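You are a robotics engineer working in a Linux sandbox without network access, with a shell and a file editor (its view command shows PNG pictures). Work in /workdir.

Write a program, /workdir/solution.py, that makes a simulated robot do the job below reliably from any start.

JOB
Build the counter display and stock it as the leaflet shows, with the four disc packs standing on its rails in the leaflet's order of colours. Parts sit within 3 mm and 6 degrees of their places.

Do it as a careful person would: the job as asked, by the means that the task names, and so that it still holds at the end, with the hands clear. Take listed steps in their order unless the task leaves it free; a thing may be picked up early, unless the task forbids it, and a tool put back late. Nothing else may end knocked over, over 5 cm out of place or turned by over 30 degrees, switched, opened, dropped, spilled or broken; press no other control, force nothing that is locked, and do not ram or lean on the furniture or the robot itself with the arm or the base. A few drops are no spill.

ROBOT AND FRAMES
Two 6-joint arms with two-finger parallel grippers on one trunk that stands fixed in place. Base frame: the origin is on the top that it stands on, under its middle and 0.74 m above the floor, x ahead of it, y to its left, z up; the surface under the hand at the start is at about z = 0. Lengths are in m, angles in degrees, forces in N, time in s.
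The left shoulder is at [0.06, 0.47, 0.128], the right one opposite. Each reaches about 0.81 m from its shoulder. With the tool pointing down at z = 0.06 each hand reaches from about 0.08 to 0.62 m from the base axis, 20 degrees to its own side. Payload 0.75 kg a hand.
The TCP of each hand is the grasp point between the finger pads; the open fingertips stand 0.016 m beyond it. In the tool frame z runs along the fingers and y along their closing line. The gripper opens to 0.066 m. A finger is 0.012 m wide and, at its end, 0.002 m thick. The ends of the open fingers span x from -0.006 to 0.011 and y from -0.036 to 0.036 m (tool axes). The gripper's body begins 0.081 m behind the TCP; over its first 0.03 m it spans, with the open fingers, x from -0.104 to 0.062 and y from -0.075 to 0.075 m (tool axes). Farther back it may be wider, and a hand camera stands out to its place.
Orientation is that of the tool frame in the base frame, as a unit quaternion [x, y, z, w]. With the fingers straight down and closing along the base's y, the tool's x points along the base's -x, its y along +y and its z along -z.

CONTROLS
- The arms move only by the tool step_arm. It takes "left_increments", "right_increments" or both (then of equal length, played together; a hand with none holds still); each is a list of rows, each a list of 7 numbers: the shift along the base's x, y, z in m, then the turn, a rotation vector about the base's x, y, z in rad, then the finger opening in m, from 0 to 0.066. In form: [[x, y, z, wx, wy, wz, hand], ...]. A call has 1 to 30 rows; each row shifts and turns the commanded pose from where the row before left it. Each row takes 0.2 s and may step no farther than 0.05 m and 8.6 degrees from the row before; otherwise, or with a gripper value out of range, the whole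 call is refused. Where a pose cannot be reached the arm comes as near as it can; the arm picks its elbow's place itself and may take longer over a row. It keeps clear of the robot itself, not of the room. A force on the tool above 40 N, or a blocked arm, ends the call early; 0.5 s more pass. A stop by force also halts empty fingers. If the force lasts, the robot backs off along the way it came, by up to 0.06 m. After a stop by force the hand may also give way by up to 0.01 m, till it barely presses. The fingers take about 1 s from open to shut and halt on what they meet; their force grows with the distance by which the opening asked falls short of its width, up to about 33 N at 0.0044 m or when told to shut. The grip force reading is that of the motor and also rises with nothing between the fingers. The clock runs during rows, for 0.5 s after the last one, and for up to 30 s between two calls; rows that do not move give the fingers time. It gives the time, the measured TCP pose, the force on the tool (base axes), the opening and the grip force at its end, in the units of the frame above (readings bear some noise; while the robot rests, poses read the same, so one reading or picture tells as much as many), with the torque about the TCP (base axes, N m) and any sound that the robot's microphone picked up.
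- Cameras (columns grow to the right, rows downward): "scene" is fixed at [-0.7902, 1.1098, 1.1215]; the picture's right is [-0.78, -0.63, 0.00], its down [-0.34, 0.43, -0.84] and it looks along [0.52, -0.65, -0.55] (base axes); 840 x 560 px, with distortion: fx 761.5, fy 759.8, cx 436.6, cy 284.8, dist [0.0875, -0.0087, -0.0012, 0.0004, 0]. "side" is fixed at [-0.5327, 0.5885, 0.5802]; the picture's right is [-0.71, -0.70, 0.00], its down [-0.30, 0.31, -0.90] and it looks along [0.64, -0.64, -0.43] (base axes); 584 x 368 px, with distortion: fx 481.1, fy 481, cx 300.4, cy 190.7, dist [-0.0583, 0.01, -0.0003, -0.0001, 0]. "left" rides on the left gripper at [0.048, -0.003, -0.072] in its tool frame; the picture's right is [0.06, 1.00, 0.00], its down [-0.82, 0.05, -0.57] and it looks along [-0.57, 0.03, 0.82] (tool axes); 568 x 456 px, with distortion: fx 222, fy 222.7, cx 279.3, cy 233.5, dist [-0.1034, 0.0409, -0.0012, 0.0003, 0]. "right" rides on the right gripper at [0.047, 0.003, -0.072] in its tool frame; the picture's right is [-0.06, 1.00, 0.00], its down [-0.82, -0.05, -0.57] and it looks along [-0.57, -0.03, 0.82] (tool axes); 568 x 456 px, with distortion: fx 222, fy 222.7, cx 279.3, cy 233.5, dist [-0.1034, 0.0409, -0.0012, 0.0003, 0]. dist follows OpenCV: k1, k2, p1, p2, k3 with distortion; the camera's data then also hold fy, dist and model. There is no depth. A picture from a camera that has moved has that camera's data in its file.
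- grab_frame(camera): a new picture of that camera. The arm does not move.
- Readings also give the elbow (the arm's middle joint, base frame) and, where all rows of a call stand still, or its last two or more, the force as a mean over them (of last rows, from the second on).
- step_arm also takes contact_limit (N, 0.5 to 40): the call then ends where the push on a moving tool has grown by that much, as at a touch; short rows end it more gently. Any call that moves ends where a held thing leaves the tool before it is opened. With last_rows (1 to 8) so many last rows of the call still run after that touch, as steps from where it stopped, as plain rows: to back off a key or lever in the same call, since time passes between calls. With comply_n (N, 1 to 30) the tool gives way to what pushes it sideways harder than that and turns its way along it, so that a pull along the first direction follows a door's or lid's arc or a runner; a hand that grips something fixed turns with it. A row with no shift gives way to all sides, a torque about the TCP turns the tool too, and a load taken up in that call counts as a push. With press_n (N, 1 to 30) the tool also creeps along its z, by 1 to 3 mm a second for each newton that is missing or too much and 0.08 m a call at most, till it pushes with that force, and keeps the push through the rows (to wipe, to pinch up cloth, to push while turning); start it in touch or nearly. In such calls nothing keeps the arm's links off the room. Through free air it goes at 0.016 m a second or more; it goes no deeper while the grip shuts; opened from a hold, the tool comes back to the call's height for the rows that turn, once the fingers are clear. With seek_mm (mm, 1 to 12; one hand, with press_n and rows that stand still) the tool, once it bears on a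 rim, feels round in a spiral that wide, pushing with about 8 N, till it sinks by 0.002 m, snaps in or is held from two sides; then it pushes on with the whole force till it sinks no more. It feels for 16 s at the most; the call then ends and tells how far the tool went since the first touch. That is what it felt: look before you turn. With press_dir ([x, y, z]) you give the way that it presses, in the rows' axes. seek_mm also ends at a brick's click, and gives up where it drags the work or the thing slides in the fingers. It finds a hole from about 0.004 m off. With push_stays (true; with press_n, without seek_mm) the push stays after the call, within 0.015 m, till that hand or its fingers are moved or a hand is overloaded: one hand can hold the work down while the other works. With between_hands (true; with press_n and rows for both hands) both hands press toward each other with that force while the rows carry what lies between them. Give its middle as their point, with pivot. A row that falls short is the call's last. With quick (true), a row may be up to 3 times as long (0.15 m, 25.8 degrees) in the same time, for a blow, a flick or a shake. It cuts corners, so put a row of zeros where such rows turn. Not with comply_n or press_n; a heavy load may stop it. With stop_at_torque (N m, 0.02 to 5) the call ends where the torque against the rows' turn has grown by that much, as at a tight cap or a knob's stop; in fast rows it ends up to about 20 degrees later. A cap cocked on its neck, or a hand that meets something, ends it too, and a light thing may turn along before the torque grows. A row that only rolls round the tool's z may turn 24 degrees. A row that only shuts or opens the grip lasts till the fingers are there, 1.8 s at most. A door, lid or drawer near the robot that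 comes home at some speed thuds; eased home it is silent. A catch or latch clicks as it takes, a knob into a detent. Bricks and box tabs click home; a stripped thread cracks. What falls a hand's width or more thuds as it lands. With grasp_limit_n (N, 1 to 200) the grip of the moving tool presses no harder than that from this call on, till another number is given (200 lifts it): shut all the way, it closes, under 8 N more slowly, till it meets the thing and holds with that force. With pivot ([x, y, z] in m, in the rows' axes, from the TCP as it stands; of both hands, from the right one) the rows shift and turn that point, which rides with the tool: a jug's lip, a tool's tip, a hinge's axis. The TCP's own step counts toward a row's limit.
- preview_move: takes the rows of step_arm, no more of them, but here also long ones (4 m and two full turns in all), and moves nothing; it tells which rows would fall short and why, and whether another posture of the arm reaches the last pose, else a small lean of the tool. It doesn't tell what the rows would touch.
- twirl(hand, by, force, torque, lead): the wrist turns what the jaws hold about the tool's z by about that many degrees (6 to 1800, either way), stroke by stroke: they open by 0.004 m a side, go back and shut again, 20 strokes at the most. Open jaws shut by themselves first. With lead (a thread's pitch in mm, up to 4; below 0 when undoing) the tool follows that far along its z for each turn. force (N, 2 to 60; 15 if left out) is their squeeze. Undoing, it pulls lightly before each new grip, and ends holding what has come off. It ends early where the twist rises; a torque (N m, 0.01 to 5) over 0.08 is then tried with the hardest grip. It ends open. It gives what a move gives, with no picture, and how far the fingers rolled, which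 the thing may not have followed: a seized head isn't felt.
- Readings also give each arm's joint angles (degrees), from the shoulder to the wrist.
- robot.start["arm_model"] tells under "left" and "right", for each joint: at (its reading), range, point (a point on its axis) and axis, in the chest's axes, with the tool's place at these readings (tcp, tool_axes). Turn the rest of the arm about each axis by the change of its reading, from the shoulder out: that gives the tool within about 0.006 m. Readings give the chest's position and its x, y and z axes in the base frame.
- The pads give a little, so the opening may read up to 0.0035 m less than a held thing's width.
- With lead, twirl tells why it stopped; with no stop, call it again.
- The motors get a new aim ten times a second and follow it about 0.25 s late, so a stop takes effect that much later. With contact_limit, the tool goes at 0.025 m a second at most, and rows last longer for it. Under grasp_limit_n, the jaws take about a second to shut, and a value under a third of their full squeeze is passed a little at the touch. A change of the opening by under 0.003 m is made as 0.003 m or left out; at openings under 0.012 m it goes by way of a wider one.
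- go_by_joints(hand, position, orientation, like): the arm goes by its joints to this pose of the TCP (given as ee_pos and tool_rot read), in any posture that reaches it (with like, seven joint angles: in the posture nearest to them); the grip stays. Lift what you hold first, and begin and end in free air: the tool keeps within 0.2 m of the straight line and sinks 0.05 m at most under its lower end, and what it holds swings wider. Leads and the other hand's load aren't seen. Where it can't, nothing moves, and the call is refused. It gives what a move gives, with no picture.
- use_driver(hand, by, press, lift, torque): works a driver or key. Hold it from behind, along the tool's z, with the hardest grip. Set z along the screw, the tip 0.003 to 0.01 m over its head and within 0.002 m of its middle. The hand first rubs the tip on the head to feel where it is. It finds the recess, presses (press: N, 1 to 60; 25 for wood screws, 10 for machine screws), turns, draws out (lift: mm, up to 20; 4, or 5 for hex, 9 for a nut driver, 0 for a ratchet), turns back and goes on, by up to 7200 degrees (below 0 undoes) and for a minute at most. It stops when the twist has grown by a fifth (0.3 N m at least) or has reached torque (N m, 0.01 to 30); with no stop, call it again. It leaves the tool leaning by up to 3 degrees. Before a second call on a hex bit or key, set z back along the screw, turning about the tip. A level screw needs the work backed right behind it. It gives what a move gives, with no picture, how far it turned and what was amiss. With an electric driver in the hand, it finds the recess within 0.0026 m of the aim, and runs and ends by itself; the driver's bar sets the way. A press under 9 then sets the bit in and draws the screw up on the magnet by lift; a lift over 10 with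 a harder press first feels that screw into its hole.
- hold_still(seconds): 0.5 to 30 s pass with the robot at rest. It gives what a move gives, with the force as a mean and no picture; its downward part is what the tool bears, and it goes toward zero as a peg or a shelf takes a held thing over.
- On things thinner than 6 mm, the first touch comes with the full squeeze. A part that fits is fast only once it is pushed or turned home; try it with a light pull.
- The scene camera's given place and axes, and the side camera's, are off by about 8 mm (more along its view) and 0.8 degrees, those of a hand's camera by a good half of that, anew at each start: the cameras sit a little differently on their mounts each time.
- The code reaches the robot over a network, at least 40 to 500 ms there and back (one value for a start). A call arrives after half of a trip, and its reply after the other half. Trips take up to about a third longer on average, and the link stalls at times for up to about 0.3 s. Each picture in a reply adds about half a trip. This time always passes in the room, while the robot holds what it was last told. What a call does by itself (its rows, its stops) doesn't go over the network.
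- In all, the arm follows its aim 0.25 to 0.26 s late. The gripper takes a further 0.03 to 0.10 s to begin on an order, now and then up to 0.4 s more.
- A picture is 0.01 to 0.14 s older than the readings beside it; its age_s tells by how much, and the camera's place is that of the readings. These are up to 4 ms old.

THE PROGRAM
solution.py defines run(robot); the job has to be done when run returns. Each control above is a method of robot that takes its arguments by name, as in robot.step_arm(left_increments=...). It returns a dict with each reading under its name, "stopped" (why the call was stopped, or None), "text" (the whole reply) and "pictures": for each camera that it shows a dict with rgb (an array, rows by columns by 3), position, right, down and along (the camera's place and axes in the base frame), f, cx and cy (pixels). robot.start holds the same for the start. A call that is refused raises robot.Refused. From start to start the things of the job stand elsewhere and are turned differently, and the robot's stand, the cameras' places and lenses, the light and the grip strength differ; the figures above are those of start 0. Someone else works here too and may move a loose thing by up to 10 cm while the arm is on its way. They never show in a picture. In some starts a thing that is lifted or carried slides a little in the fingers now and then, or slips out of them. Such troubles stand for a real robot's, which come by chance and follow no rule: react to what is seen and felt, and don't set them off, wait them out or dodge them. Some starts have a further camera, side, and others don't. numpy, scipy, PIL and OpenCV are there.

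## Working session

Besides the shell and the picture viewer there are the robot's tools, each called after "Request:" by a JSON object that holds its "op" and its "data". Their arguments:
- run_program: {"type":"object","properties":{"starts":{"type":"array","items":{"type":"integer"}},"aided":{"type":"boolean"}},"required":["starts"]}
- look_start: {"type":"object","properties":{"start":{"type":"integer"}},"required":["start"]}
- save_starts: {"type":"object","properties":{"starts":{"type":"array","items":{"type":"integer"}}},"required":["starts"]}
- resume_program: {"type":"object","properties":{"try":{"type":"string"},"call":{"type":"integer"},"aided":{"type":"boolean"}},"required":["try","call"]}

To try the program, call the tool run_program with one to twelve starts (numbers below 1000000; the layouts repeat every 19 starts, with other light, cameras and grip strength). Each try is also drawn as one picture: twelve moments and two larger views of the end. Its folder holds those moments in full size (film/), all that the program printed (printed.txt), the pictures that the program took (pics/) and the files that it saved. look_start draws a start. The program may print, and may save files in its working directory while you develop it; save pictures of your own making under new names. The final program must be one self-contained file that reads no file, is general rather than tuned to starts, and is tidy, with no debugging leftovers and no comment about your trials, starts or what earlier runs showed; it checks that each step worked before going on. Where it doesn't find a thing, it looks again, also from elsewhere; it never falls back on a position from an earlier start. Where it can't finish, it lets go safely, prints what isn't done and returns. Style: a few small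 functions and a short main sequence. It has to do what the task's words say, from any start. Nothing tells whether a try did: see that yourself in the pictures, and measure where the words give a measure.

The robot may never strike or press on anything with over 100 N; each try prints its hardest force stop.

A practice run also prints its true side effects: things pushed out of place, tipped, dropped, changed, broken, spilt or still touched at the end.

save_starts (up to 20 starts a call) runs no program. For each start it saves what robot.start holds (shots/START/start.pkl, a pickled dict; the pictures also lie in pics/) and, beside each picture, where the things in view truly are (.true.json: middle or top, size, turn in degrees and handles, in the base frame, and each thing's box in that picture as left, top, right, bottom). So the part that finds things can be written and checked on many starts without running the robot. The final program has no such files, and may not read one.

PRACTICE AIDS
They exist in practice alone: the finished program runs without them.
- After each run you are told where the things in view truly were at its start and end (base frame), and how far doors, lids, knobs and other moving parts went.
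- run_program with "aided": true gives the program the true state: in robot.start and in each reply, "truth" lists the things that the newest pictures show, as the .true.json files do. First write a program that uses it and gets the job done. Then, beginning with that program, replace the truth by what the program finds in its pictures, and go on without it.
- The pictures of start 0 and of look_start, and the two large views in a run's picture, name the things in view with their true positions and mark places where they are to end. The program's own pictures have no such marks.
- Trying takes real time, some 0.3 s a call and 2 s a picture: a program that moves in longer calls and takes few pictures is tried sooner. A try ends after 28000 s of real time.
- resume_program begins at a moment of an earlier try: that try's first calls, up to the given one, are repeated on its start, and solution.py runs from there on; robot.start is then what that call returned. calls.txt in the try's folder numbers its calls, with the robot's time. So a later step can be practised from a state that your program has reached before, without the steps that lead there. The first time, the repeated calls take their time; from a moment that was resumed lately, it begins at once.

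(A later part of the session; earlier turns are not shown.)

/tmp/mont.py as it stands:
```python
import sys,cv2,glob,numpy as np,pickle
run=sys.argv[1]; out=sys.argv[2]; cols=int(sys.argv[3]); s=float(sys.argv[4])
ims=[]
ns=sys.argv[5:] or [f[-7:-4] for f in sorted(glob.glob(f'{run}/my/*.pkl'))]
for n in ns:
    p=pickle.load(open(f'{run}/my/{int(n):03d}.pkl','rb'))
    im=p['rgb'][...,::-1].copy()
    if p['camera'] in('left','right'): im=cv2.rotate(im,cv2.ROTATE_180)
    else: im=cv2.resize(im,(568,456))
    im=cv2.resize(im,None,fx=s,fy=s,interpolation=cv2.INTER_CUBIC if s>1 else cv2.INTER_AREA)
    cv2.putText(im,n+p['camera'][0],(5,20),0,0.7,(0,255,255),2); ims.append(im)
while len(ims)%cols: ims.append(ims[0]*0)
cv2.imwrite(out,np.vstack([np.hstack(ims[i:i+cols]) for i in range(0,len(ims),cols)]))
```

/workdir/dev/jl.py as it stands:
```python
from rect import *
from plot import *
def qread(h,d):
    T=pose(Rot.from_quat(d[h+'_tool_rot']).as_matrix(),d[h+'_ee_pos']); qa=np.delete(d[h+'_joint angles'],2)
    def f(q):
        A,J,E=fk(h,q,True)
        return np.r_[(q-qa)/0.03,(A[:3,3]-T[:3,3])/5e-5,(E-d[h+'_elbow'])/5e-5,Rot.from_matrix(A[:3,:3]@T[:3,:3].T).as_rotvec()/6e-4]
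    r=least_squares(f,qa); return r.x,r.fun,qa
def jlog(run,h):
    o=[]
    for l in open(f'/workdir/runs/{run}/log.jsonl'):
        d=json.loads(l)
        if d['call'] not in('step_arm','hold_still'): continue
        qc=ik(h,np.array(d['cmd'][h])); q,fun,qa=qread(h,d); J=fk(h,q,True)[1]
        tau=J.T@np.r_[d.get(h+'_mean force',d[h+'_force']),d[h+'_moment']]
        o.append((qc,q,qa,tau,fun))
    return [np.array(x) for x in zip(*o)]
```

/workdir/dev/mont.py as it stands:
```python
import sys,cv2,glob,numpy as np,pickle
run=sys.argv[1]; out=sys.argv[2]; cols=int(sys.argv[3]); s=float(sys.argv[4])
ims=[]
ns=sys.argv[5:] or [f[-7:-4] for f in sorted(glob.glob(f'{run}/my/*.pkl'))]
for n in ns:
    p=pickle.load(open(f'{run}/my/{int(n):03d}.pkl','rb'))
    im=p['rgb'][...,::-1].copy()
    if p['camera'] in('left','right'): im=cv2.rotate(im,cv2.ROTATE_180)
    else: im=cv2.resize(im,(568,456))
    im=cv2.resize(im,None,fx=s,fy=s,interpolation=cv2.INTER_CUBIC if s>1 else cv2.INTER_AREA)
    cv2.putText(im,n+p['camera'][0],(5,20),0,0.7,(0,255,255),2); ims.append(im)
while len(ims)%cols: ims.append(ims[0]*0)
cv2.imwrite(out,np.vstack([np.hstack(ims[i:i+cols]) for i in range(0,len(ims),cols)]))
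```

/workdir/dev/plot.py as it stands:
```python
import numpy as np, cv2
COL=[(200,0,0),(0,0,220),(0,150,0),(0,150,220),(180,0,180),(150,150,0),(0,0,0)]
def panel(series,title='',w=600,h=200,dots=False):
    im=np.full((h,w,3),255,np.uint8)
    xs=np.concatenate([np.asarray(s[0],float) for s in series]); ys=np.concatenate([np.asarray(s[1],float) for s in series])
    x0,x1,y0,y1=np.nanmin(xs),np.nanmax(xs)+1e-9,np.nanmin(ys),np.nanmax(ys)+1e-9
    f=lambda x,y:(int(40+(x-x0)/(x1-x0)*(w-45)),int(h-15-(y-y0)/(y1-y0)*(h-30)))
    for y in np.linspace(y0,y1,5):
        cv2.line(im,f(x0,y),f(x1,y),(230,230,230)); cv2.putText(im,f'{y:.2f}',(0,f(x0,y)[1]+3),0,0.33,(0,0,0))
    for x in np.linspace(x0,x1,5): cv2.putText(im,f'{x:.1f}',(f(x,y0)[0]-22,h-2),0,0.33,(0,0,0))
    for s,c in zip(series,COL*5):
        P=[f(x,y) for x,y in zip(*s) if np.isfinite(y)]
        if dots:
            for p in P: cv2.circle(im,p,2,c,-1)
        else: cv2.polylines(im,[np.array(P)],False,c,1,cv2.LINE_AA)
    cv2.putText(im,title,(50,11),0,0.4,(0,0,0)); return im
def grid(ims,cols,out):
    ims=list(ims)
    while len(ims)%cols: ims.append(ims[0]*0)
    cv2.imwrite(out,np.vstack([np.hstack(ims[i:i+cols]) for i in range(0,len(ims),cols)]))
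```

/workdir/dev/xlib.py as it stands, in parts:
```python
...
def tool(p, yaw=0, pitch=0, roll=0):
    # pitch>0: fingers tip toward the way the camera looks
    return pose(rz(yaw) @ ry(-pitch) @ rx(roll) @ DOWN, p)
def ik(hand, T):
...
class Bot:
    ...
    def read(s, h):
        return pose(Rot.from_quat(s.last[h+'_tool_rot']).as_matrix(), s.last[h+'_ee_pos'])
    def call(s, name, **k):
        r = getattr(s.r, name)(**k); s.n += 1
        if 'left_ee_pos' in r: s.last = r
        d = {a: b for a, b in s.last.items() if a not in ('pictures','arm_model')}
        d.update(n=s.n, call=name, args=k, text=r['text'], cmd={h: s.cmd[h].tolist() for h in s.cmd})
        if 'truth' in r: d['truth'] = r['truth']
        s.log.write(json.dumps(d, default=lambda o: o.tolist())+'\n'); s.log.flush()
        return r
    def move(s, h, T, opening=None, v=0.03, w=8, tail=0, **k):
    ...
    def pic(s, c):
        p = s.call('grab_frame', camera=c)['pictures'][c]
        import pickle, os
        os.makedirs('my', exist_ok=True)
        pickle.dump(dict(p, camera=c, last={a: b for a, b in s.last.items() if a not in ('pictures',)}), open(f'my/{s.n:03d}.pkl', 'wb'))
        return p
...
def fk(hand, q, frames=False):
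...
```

View /workdir/v/a.png

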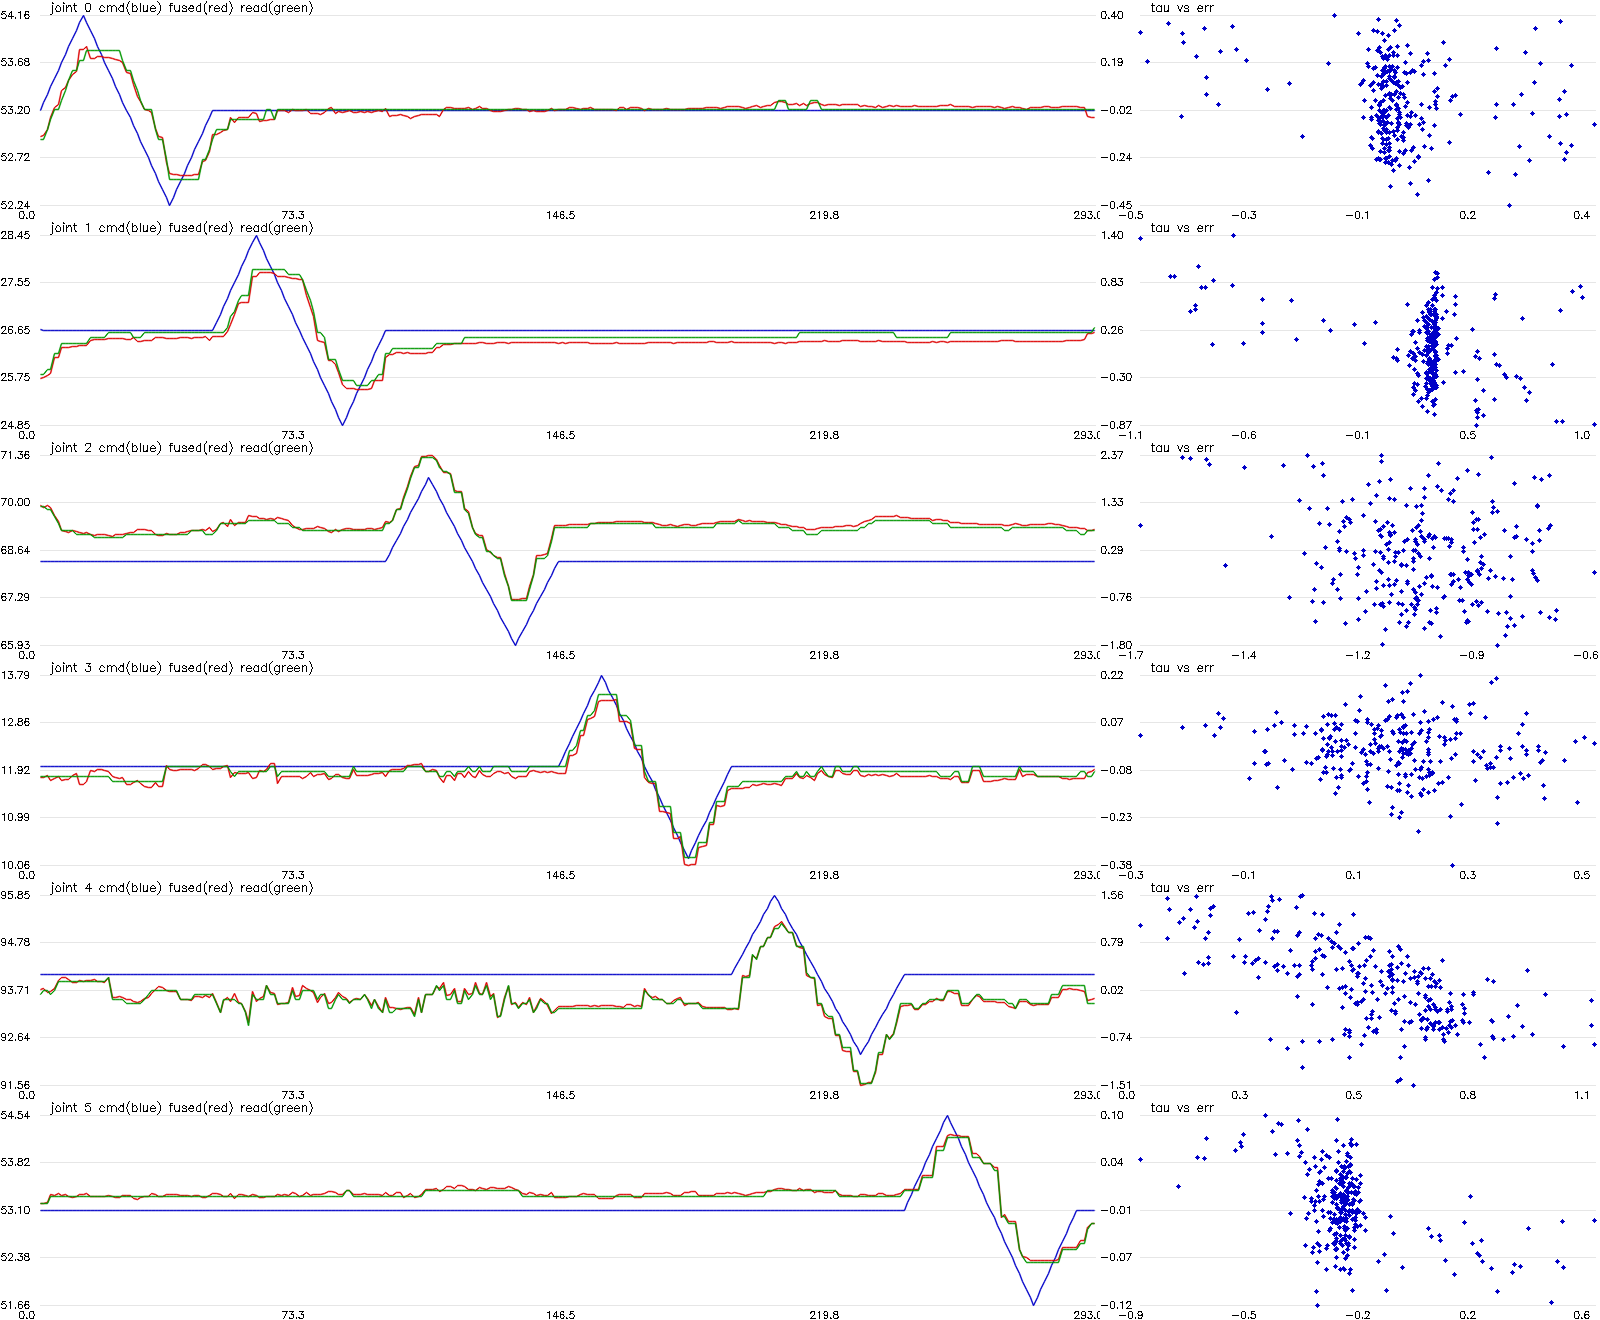

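```bash
cd /workdir && python3 - <<'E'
import sys; sys.path.insert(0,'/workdir/dev')
from jl import *
L=[json.loads(l) for l in open('runs/008_start3/log.jsonl')]
for d in L[60:85]+L[150:160]+L[-12:]:
    if d['call']=='grab_frame': continue
    C=np.array(d['cmd']['left']); print(d['n'],d['clock'],((d['left_ee_pos']-C[:3,3])*1000).round(1),d['left_ee_pos'],d['left_joint angles'],d['left_mean force'],d['left_moment'],d['right_ee_pos'])
E
```

```text
61 74.5 [-0.3  1.8  1. ] [0.3, 0.0815, 0.1391] [53.1, 27.3, 0.0, 69.5, 11.9, 92.9, 53.3] [1.01, -1.21, 2.15] [0.1, 0.02, -0.01] [0.2499, -0.2999, 0.2537]
62 75.6 [-1.5  3.8 -1.1] [0.2988, 0.0834, 0.1358] [53.1, 27.8, 0.0, 69.5, 11.9, 93.6, 53.3] [-4.07, 6.11, -1.12] [-0.05, -0.02, -0.04] [0.2499, -0.2999, 0.2537]
63 76.8 [-1.   3.1 -0.2] [0.2993, 0.0827, 0.1355] [53.1, 27.8, 0.0, 69.5, 11.9, 93.5, 53.3] [-1.07, 1.31, 0.45] [0.06, 0.03, -0.05] [0.2499, -0.2999, 0.2537]
64 78.0 [-1.   3.1 -1.5] [0.2993, 0.0827, 0.1354] [53.1, 27.8, 0.0, 69.5, 11.9, 93.5, 53.3] [-0.89, 1.38, 0.73] [0.07, 0.03, -0.03] [0.2499, -0.2999, 0.2538]
65 79.2 [-1.2  3.2 -2.7] [0.2991, 0.0829, 0.1354] [53.1, 27.8, 0.0, 69.5, 11.9, 93.5, 53.3] [-1.28, 2.07, -0.82] [-0.06, -0.06, -0.02] [0.2499, -0.2999, 0.2538]
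66 80.4 [-1.5  3.7 -3.7] [0.2987, 0.0834, 0.1356] [53.2, 27.8, 0.0, 69.5, 11.9, 93.8, 53.3] [-1.96, 2.97, -0.88] [-0.08, -0.05, 0.01] [0.2499, -0.2999, 0.2538]
67 81.6 [-1.7  3.  -4.8] [0.2985, 0.0827, 0.1356] [53.2, 27.8, 0.0, 69.5, 12.0, 93.6, 53.3] [-1.6, 1.9, -1.32] [0.03, -0.06, -0.01] [0.2499, -0.2999, 0.2538]
68 82.8 [-1.7  2.9 -5.9] [0.2985, 0.0826, 0.1357] [53.1, 27.8, 0.0, 69.5, 12.0, 93.6, 53.3] [-2.01, 2.22, -0.88] [0.02, -0.06, -0.03] [0.2499, -0.2999, 0.2538]
69 84.0 [-0.5  2.8 -7.4] [0.2997, 0.0826, 0.1354] [53.2, 27.8, 0.0, 69.4, 11.8, 93.4, 53.3] [1.68, -1.89, -0.55] [0.06, 0.03, -0.04] [0.2499, -0.2999, 0.2538]
70 85.2 [-0.8  2.6 -8.3] [0.2993, 0.0824, 0.1357] [53.2, 27.8, 0.0, 69.4, 11.9, 93.4, 53.3] [1.18, -1.31, -1.07] [-0.06, -0.12, -0.02] [0.2499, -0.2999, 0.2538]
71 86.4 [-0.7  2.4 -9.3] [0.2994, 0.0822, 0.1359] [53.2, 27.8, 0.0, 69.4, 11.9, 93.4, 53.3] [1.79, -2.04, -1.11] [0.09, 0.03, 0.01] [0.2499, -0.2999, 0.2538]
72 87.6 [ -0.6   2.4 -10.2] [0.2995, 0.0823, 0.1362] [53.2, 27.7, 0.0, 69.4, 11.9, 93.4, 53.3] [2.61, -3.16, -1.4] [-0.01, -0.06, -0.05] [0.2499, -0.2999, 0.2538]
73 88.8 [ -1.3   2.8 -10.4] [0.2988, 0.0827, 0.1372] [53.2, 27.7, 0.0, 69.3, 11.9, 93.7, 53.3] [-1.33, 1.63, -3.28] [0.0, -0.11, 0.0] [0.2499, -0.2999, 0.2538]
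74 90.0 [ -0.5   1.9 -11.3] [0.2995, 0.0819, 0.1375] [53.2, 27.7, 0.0, 69.3, 11.9, 93.5, 53.3] [1.67, -2.52, -1.58] [0.01, 0.04, -0.01] [0.2499, -0.2999, 0.2538]
75 91.2 [ -0.4   1.9 -12.2] [0.2996, 0.0819, 0.1378] [53.2, 27.7, 0.0, 69.3, 11.9, 93.5, 53.3] [1.47, -2.87, -2.09] [-0.07, -0.03, 0.04] [0.2499, -0.3, 0.2538]
76 92.4 [ -0.8   2.6 -13.1] [0.2992, 0.0826, 0.1381] [53.2, 27.6, 0.0, 69.2, 11.9, 93.7, 53.3] [0.49, -0.69, -3.09] [-0.07, 0.0, 0.03] [0.2499, -0.3, 0.2538]
77 93.5 [ -0.7   2.3 -12.1] [0.2992, 0.0824, 0.1403] [53.2, 27.4, 0.0, 69.2, 11.9, 93.7, 53.3] [1.89, -2.82, -1.97] [-0.05, 0.01, 0.0] [0.2499, -0.3, 0.2539]
78 94.7 [ -0.7   2.  -11.6] [0.2992, 0.0822, 0.142] [53.2, 27.2, 0.0, 69.2, 11.9, 93.7, 53.3] [2.67, -4.04, -0.81] [0.0, 0.08, -0.02] [0.2499, -0.3, 0.2539]
79 95.9 [ -0.3   2.1 -11.5] [0.2995, 0.0823, 0.1433] [53.2, 27.0, 0.0, 69.2, 11.9, 93.7, 53.3] [3.5, -4.66, -1.1] [-0.06, 0.02, 0.01] [0.2499, -0.3, 0.2539]
80 97.1 [-0.1  1.5 -9.5] [0.2997, 0.0818, 0.1465] [53.2, 26.6, 0.0, 69.2, 11.9, 93.5, 53.3] [4.71, -5.91, -0.13] [0.03, 0.02, -0.01] [0.2499, -0.3, 0.2539]
81 98.3 [ -0.3   1.8 -10.4] [0.2995, 0.0821, 0.1468] [53.2, 26.6, 0.0, 69.2, 11.9, 93.6, 53.3] [1.94, -2.21, -1.84] [-0.09, -0.03, 0.01] [0.2499, -0.3, 0.2539]
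82 99.5 [ -0.5   1.8 -11.2] [0.2992, 0.0822, 0.1472] [53.2, 26.5, 0.0, 69.2, 11.9, 93.6, 53.3] [2.08, -2.58, -1.78] [-0.1, -0.04, 0.0] [0.2499, -0.3, 0.2539]
83 100.7 [ 0.1  1.1 -9.4] [0.2998, 0.0815, 0.1501] [53.2, 26.1, 0.0, 69.2, 11.8, 93.3, 53.3] [4.93, -6.39, 0.32] [0.02, 0.09, -0.02] [0.2499, -0.3, 0.2539]
84 101.9 [  0.1   1.  -10.4] [0.2997, 0.0815, 0.1503] [53.2, 26.1, 0.0, 69.2, 11.8, 93.3, 53.3] [4.14, -5.51, -0.01] [-0.09, 0.0, -0.03] [0.2499, -0.3, 0.2539]
85 103.1 [ -0.2   1.4 -11.3] [0.2994, 0.082, 0.1506] [53.2, 26.1, 0.0, 69.2, 11.8, 93.5, 53.3] [2.91, -3.75, -1.1] [-0.1, -0.02, 0.0] [0.2499, -0.3, 0.2539]
151 179.6 [ 0.2  2.2 -3.5] [0.2994, 0.0816, 0.1467] [53.2, 26.5, 0.0, 69.3, 12.0, 93.3, 53.3] [1.16, -0.79, 0.3] [-0.1, 0.01, -0.02] [0.2498, -0.3002, 0.2541]
152 180.8 [-0.5  1.7 -3.5] [0.2983, 0.0808, 0.1468] [53.2, 26.5, 0.0, 69.3, 12.3, 93.3, 53.3] [1.66, -2.3, 0.87] [0.06, -0.02, 0.01] [0.2498, -0.3002, 0.2541]
153 182.0 [-0.1  2.1 -3.6] [0.2983, 0.0808, 0.1468] [53.2, 26.5, 0.0, 69.3, 12.3, 93.3, 53.3] [-0.47, 0.87, -0.34] [-0.05, -0.11, 0.0] [0.2498, -0.3002, 0.2541]
154 183.2 [ 0.2  2.4 -3.8] [0.2982, 0.0808, 0.1468] [53.2, 26.5, 0.0, 69.3, 12.4, 93.3, 53.3] [1.84, -2.66, 0.87] [0.01, -0.06, -0.11] [0.2498, -0.3002, 0.2541]
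155 184.3 [-0.2  2.  -3.6] [0.2974, 0.0801, 0.1471] [53.2, 26.5, 0.0, 69.3, 12.7, 93.3, 53.3] [1.5, -2.68, 0.91] [0.07, -0.07, -0.01] [0.2498, -0.3002, 0.2541]
156 185.5 [ 0.1  2.3 -3.7] [0.2973, 0.0801, 0.1471] [53.2, 26.5, 0.0, 69.3, 12.7, 93.3, 53.3] [-0.52, 1.51, -0.78] [-0.04, -0.07, -0.02] [0.2498, -0.3002, 0.2541]
157 186.7 [-0.4  1.9 -3.5] [0.2964, 0.0794, 0.1474] [53.2, 26.5, 0.0, 69.3, 13.0, 93.3, 53.3] [1.7, -2.41, 0.8] [0.06, -0.01, -0.01] [0.2498, -0.3002, 0.2541]
158 187.9 [-0.1  2.2 -3.7] [0.2963, 0.0794, 0.1473] [53.2, 26.5, 0.0, 69.4, 13.0, 93.3, 53.3] [1.92, -2.15, 1.05] [0.03, -0.01, -0.05] [0.2498, -0.3002, 0.2541]
159 189.1 [ 0.3  2.6 -3.8] [0.2963, 0.0795, 0.1473] [53.2, 26.5, 0.0, 69.4, 13.1, 93.3, 53.3] [1.92, -2.43, 0.82] [0.04, -0.01, -0.02] [0.2498, -0.3002, 0.2541]
160 190.3 [-0.1  2.3 -3.8] [0.2955, 0.0789, 0.1475] [53.2, 26.5, 0.0, 69.4, 13.4, 93.3, 53.3] [0.81, -1.26, 0.27] [0.07, -0.05, -0.02] [0.2498, -0.3002, 0.2541]
290 343.1 [-1.   2.1 -3.7] [0.299, 0.0821, 0.1463] [53.2, 26.6, 0.0, 69.3, 11.8, 93.6, 52.3] [-1.18, 1.35, -0.74] [-0.06, -0.06, -0.01] [0.2498, -0.3002, 0.2541]
291 344.3 [-1.3  2.6 -3.5] [0.2987, 0.0826, 0.1465] [53.2, 26.6, 0.0, 69.3, 11.8, 93.8, 52.5] [-3.32, 4.53, -1.75] [-0.08, -0.05, -0.05] [0.2498, -0.3002, 0.2541]
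292 345.7 [-1.2  2.5 -3.4] [0.2988, 0.0825, 0.1466] [53.2, 26.6, 0.0, 69.2, 11.8, 93.8, 52.5] [-3.22, 4.5, -1.64] [-0.05, -0.08, -0.06] [0.2498, -0.3002, 0.2541]
293 346.9 [-1.1  2.5 -3.3] [0.2989, 0.0825, 0.1467] [53.2, 26.6, 0.0, 69.2, 11.8, 93.8, 52.5] [-2.97, 4.16, -1.43] [-0.11, -0.06, -0.05] [0.2498, -0.3002, 0.2541]
294 348.1 [-1.1  2.4 -3.3] [0.2989, 0.0824, 0.1467] [53.2, 26.6, 0.0, 69.2, 11.8, 93.8, 52.5] [-1.02, 1.6, 0.11] [0.03, 0.04, -0.08] [0.2498, -0.3002, 0.2541]
295 349.3 [-1.1  2.4 -3.3] [0.2989, 0.0824, 0.1467] [53.2, 26.6, 0.0, 69.2, 11.8, 93.8, 52.5] [-0.87, 1.28, -0.47] [0.06, 0.0, -0.04] [0.2498, -0.3002, 0.2541]
297 355.0 [-0.9  2.3 -3.3] [0.2991, 0.0823, 0.1467] [53.2, 26.6, 0.0, 69.1, 11.9, 93.8, 52.6] [-0.85, 1.07, -0.06] [0.02, 0.0, -0.03] [0.2498, -0.3002, 0.2541]
298 360.5 [-0.8  2.2 -3.4] [0.2992, 0.0822, 0.1466] [53.2, 26.6, 0.0, 69.1, 11.9, 93.8, 52.6] [-0.58, 0.96, 0.1] [0.04, 0.0, -0.09] [0.2498, -0.3002, 0.2541]
299 366.1 [-0.3  1.6 -3.8] [0.2997, 0.0816, 0.1462] [53.2, 26.6, 0.0, 69.2, 11.8, 93.4, 52.8] [0.31, -0.08, 0.02] [-0.07, -0.07, -0.09] [0.2498, -0.3002, 0.2541]
300 371.7 [-0.3  1.7 -3.9] [0.2997, 0.0817, 0.1461] [53.2, 26.6, 0.0, 69.2, 11.8, 93.4, 52.9] [-0.03, 0.15, 0.04] [-0.03, -0.05, -0.04] [0.2498, -0.3002, 0.2541]
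301 377.3 [-0.4  1.7 -4. ] [0.2996, 0.0817, 0.146] [53.2, 26.7, 0.0, 69.2, 11.9, 93.4, 52.9] [-0.08, 0.33, -0.05] [-0.06, -0.05, -0.05] [0.2498, -0.3002, 0.2541]
```

```bash
cd /workdir
cat > solution.py <<'E'
import sys; sys.path.insert(0,'/workdir/dev')
from xlib import *
def run(robot):
    b=Bot(robot); rng=np.random.default_rng(1)
    B=[t for t in robot.start['truth'] if t['name']=='display base'][0]; c=np.array(B['centre'])
    def jmove(h,T):
        q0=ik(h,b.cmd[h]); q1=ik(h,T); n=int(np.abs(q1-q0).max()/4)+1; rows=[]
        for i in range(1,n+1):
            N=fk(h,q0+(q1-q0)*i/n) if i<n else T; C=b.cmd[h]
            rows.append([*map(float,N[:3,3]-C[:3,3]),*map(float,Rot.from_matrix(N[:3,:3]@C[:3,:3].T).as_rotvec()),b.open[h]]); b.cmd[h]=N
        rows+=[[0]*6+[b.open[h]]]*4
        for i in range(0,len(rows),30):
            r=b.call('step_arm',**{h+'_increments':rows[i:i+30]})
            if 'out of reach' in r['text']: print('short',b.n); b.cmd[h]=b.read(h)
    for h,o,sg in (('left','right',1),('right','left',-1)):
        b.move(o,tool([0.25,-0.3*sg,0.25],0))
        k=0; yaws=np.linspace(-170,60,22)*sg
        while k<22:
            T=tool([0,0,0],yaws[k],rng.uniform(-30,15),rng.uniform(-20,20))
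            d=T[:3,:3]@np.array([-0.35,0,0.94]); T[:3,3]=c+rng.uniform(-0.03,0.03,3)*[1,1,0]-d*rng.uniform(0.17,0.26)-T[:3,:3]@np.array([0.048,0,-0.072])
            q=ik(h,T)
            if q is None or q[2]<30 or q[4]>118 or q[4]<25 or abs(q[5])>165 or T[2,3]<0.12 or T[0,3]>0.38 or (T@[0,0,-0.2,1])[0]<0.13: continue
            jmove(h,T); b.pic(h); k+=1
        T=tool(c+[0.0,0.03*sg,0.13],0,-10); jmove(h,T); q=ik(h,T)
        for j in range(6):
            for s in (1,1,-1,-1):
                q[j]+=s*(1.5 if j<3 else 2.5); jmove(h,fk(h,q)); b.pic(h)
        jmove(h,tool([0.2,0.25*sg,0.16],0,0))
        for op in (0.066,0.05,0.035,0.02,0.01,0.0,0.066):
            b.move(h,b.cmd[h],op,tail=3); b.pic(h)
    jmove('left',tool([0.25,0.12,0.17],0,0))
    jmove('right',tool([0.25,-0.14,0.13],90,35))
    for yw in (0,-45,-90,-135,45,90):
        jmove('left',tool([0.25,0.12,0.14],yw,0)); b.pic('right')
    b.pic('scene'); b.pic('side')
E

```

```text
(no output)
```

Request:
{"op": "run_program", "data": {"starts": [3,26], "aided": true}}

```text
start 3: the program ran to its end; ended at 316 s after 238 calls; force stops 0; side effects: none; picture: runs/009_start3/film.png
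truly, at the start (base frame, m): display base middle [0.279, 0.02, 0.011], turned -87.0 degrees; display side middle [0.377, 0.349, 0.069], turned -112.0 degrees; display side middle [0.357, 0.299, 0.069], turned -112.0 degrees; price tag middle [0.332, 0.252, 0.025], turned -112.0 degrees; header sign middle [0.218, 0.317, 0.035], turned -79.0 degrees; beaded rail middle [0.202, -0.274, 0.019], turned -99.0 degrees; beaded rail middle [0.253, -0.282, 0.019], turned -99.0 degrees; disc pack middle [0.265, -0.454, 0.035], turned 14.0 degrees; disc pack middle [0.419, -0.071, 0.035], turned -156.0 degrees; disc pack middle [0.435, -0.38, 0.035], turned -19.0 degrees; disc pack middle [0.132, -0.017, 0.035], turned -140.0 degrees; pack rest middle [0.37, -0.245, 0.007], turned -90.0 degrees; leaflet middle [0.566, 0.034, 0.133], turned -87.0 degrees; rail rest middle [0.227, -0.278, 0.011], turned -99.0 degrees; parts rack middle [0.352, 0.3, 0.01], turned -112.0 degrees; sign rest middle [0.218, 0.317, 0.008], turned -79.0 degrees
truly, at the end (base frame, m): display base middle [0.279, 0.02, 0.011], turned -87.0 degrees; display side middle [0.377, 0.349, 0.069], turned -112.0 degrees; display side middle [0.357, 0.299, 0.069], turned -112.0 degrees; price tag middle [0.332, 0.252, 0.025], turned -112.0 degrees; header sign middle [0.218, 0.317, 0.035], turned -79.0 degrees; beaded rail middle [0.202, -0.274, 0.019], turned -99.0 degrees; beaded rail middle [0.253, -0.282, 0.019], turned -99.0 degrees; disc pack middle [0.265, -0.454, 0.035], turned 14.0 degrees; disc pack middle [0.419, -0.071, 0.035], turned -156.0 degrees; disc pack middle [0.435, -0.38, 0.035], turned -19.0 degrees; disc pack middle [0.132, -0.017, 0.035], turned -140.0 degrees; rail rest middle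 [0.227, -0.278, 0.011], turned -99.0 degrees; pack rest middle [0.37, -0.245, 0.007], turned -90.0 degrees; sign rest middle [0.218, 0.317, 0.008], turned -79.0 degrees; parts rack middle [0.352, 0.3, 0.01], turned -112.0 degrees; leaflet middle [0.566, 0.034, 0.133], turned -87.0 degrees

start 26: the program ran to its end; ended at 339 s after 238 calls; force stops 0; side effects: none; picture: runs/009_start26/film.png
truly, at the start (base frame, m): display base middle [0.288, 0.024, 0.011], turned -79.0 degrees; display side middle [0.381, 0.321, 0.069], turned -103.0 degrees; display side middle [0.369, 0.267, 0.069], turned -103.0 degrees; price tag middle [0.353, 0.218, 0.025], turned -103.0 degrees; header sign middle [0.213, 0.33, 0.035], turned -76.0 degrees; beaded rail middle [0.226, -0.29, 0.019], turned -95.0 degrees; beaded rail middle [0.278, -0.294, 0.019], turned -95.0 degrees; disc pack middle [0.449, -0.369, 0.035], turned -87.0 degrees; disc pack middle [0.462, -0.296, 0.035], turned 0.0 degrees; disc pack middle [0.111, -0.076, 0.035], turned 24.0 degrees; disc pack middle [0.421, -0.047, 0.035], turned -2.0 degrees; parts rack middle [0.364, 0.268, 0.01], turned -103.0 degrees; sign rest middle [0.213, 0.33, 0.008], turned -76.0 degrees; leaflet middle [0.569, -0.001, 0.133], turned -92.0 degrees; pack rest middle [0.37, -0.245, 0.007], turned -90.0 degrees; rail rest middle [0.252, -0.292, 0.011], turned -95.0 degrees
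truly, at the end (base frame, m): display base middle [0.288, 0.024, 0.011], turned -79.0 degrees; display side middle [0.381, 0.321, 0.069], turned -103.0 degrees; display side middle [0.369, 0.267, 0.069], turned -103.0 degrees; price tag middle [0.353, 0.218, 0.025], turned -103.0 degrees; header sign middle [0.213, 0.33, 0.035], turned -76.0 degrees; beaded rail middle [0.226, -0.29, 0.019], turned -95.0 degrees; beaded rail middle [0.278, -0.294, 0.019], turned -95.0 degrees; disc pack middle [0.449, -0.369, 0.035], turned -87.0 degrees; disc pack middle [0.462, -0.296, 0.035], turned 0.0 degrees; disc pack middle [0.111, -0.076, 0.035], turned 24.0 degrees; disc pack middle [0.421, -0.047, 0.035], turned -2.0 degrees; rail rest middle [0.252, -0.292, 0.011], turned -95.0 degrees; pack rest middle [0.37, -0.245, 0.007], turned -90.0 degrees; parts rack middle [0.364, 0.268, 0.01], turned -103.0 degrees; sign rest middle [0.213, 0.33, 0.008], turned -76.0 degrees; leaflet middle [0.569, -0.001, 0.133], turned -92.0 degrees
```

```bash
cd /workdir; ls runs | tail -3; r=$(ls -d runs/*_start3 | tail -1); python3 dev/mont.py $r v/a.png 4 0.85 $(ls $r/my | tail -8 | cut -c1-3)
```

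```text
008_start3
009_start26
009_start3
```

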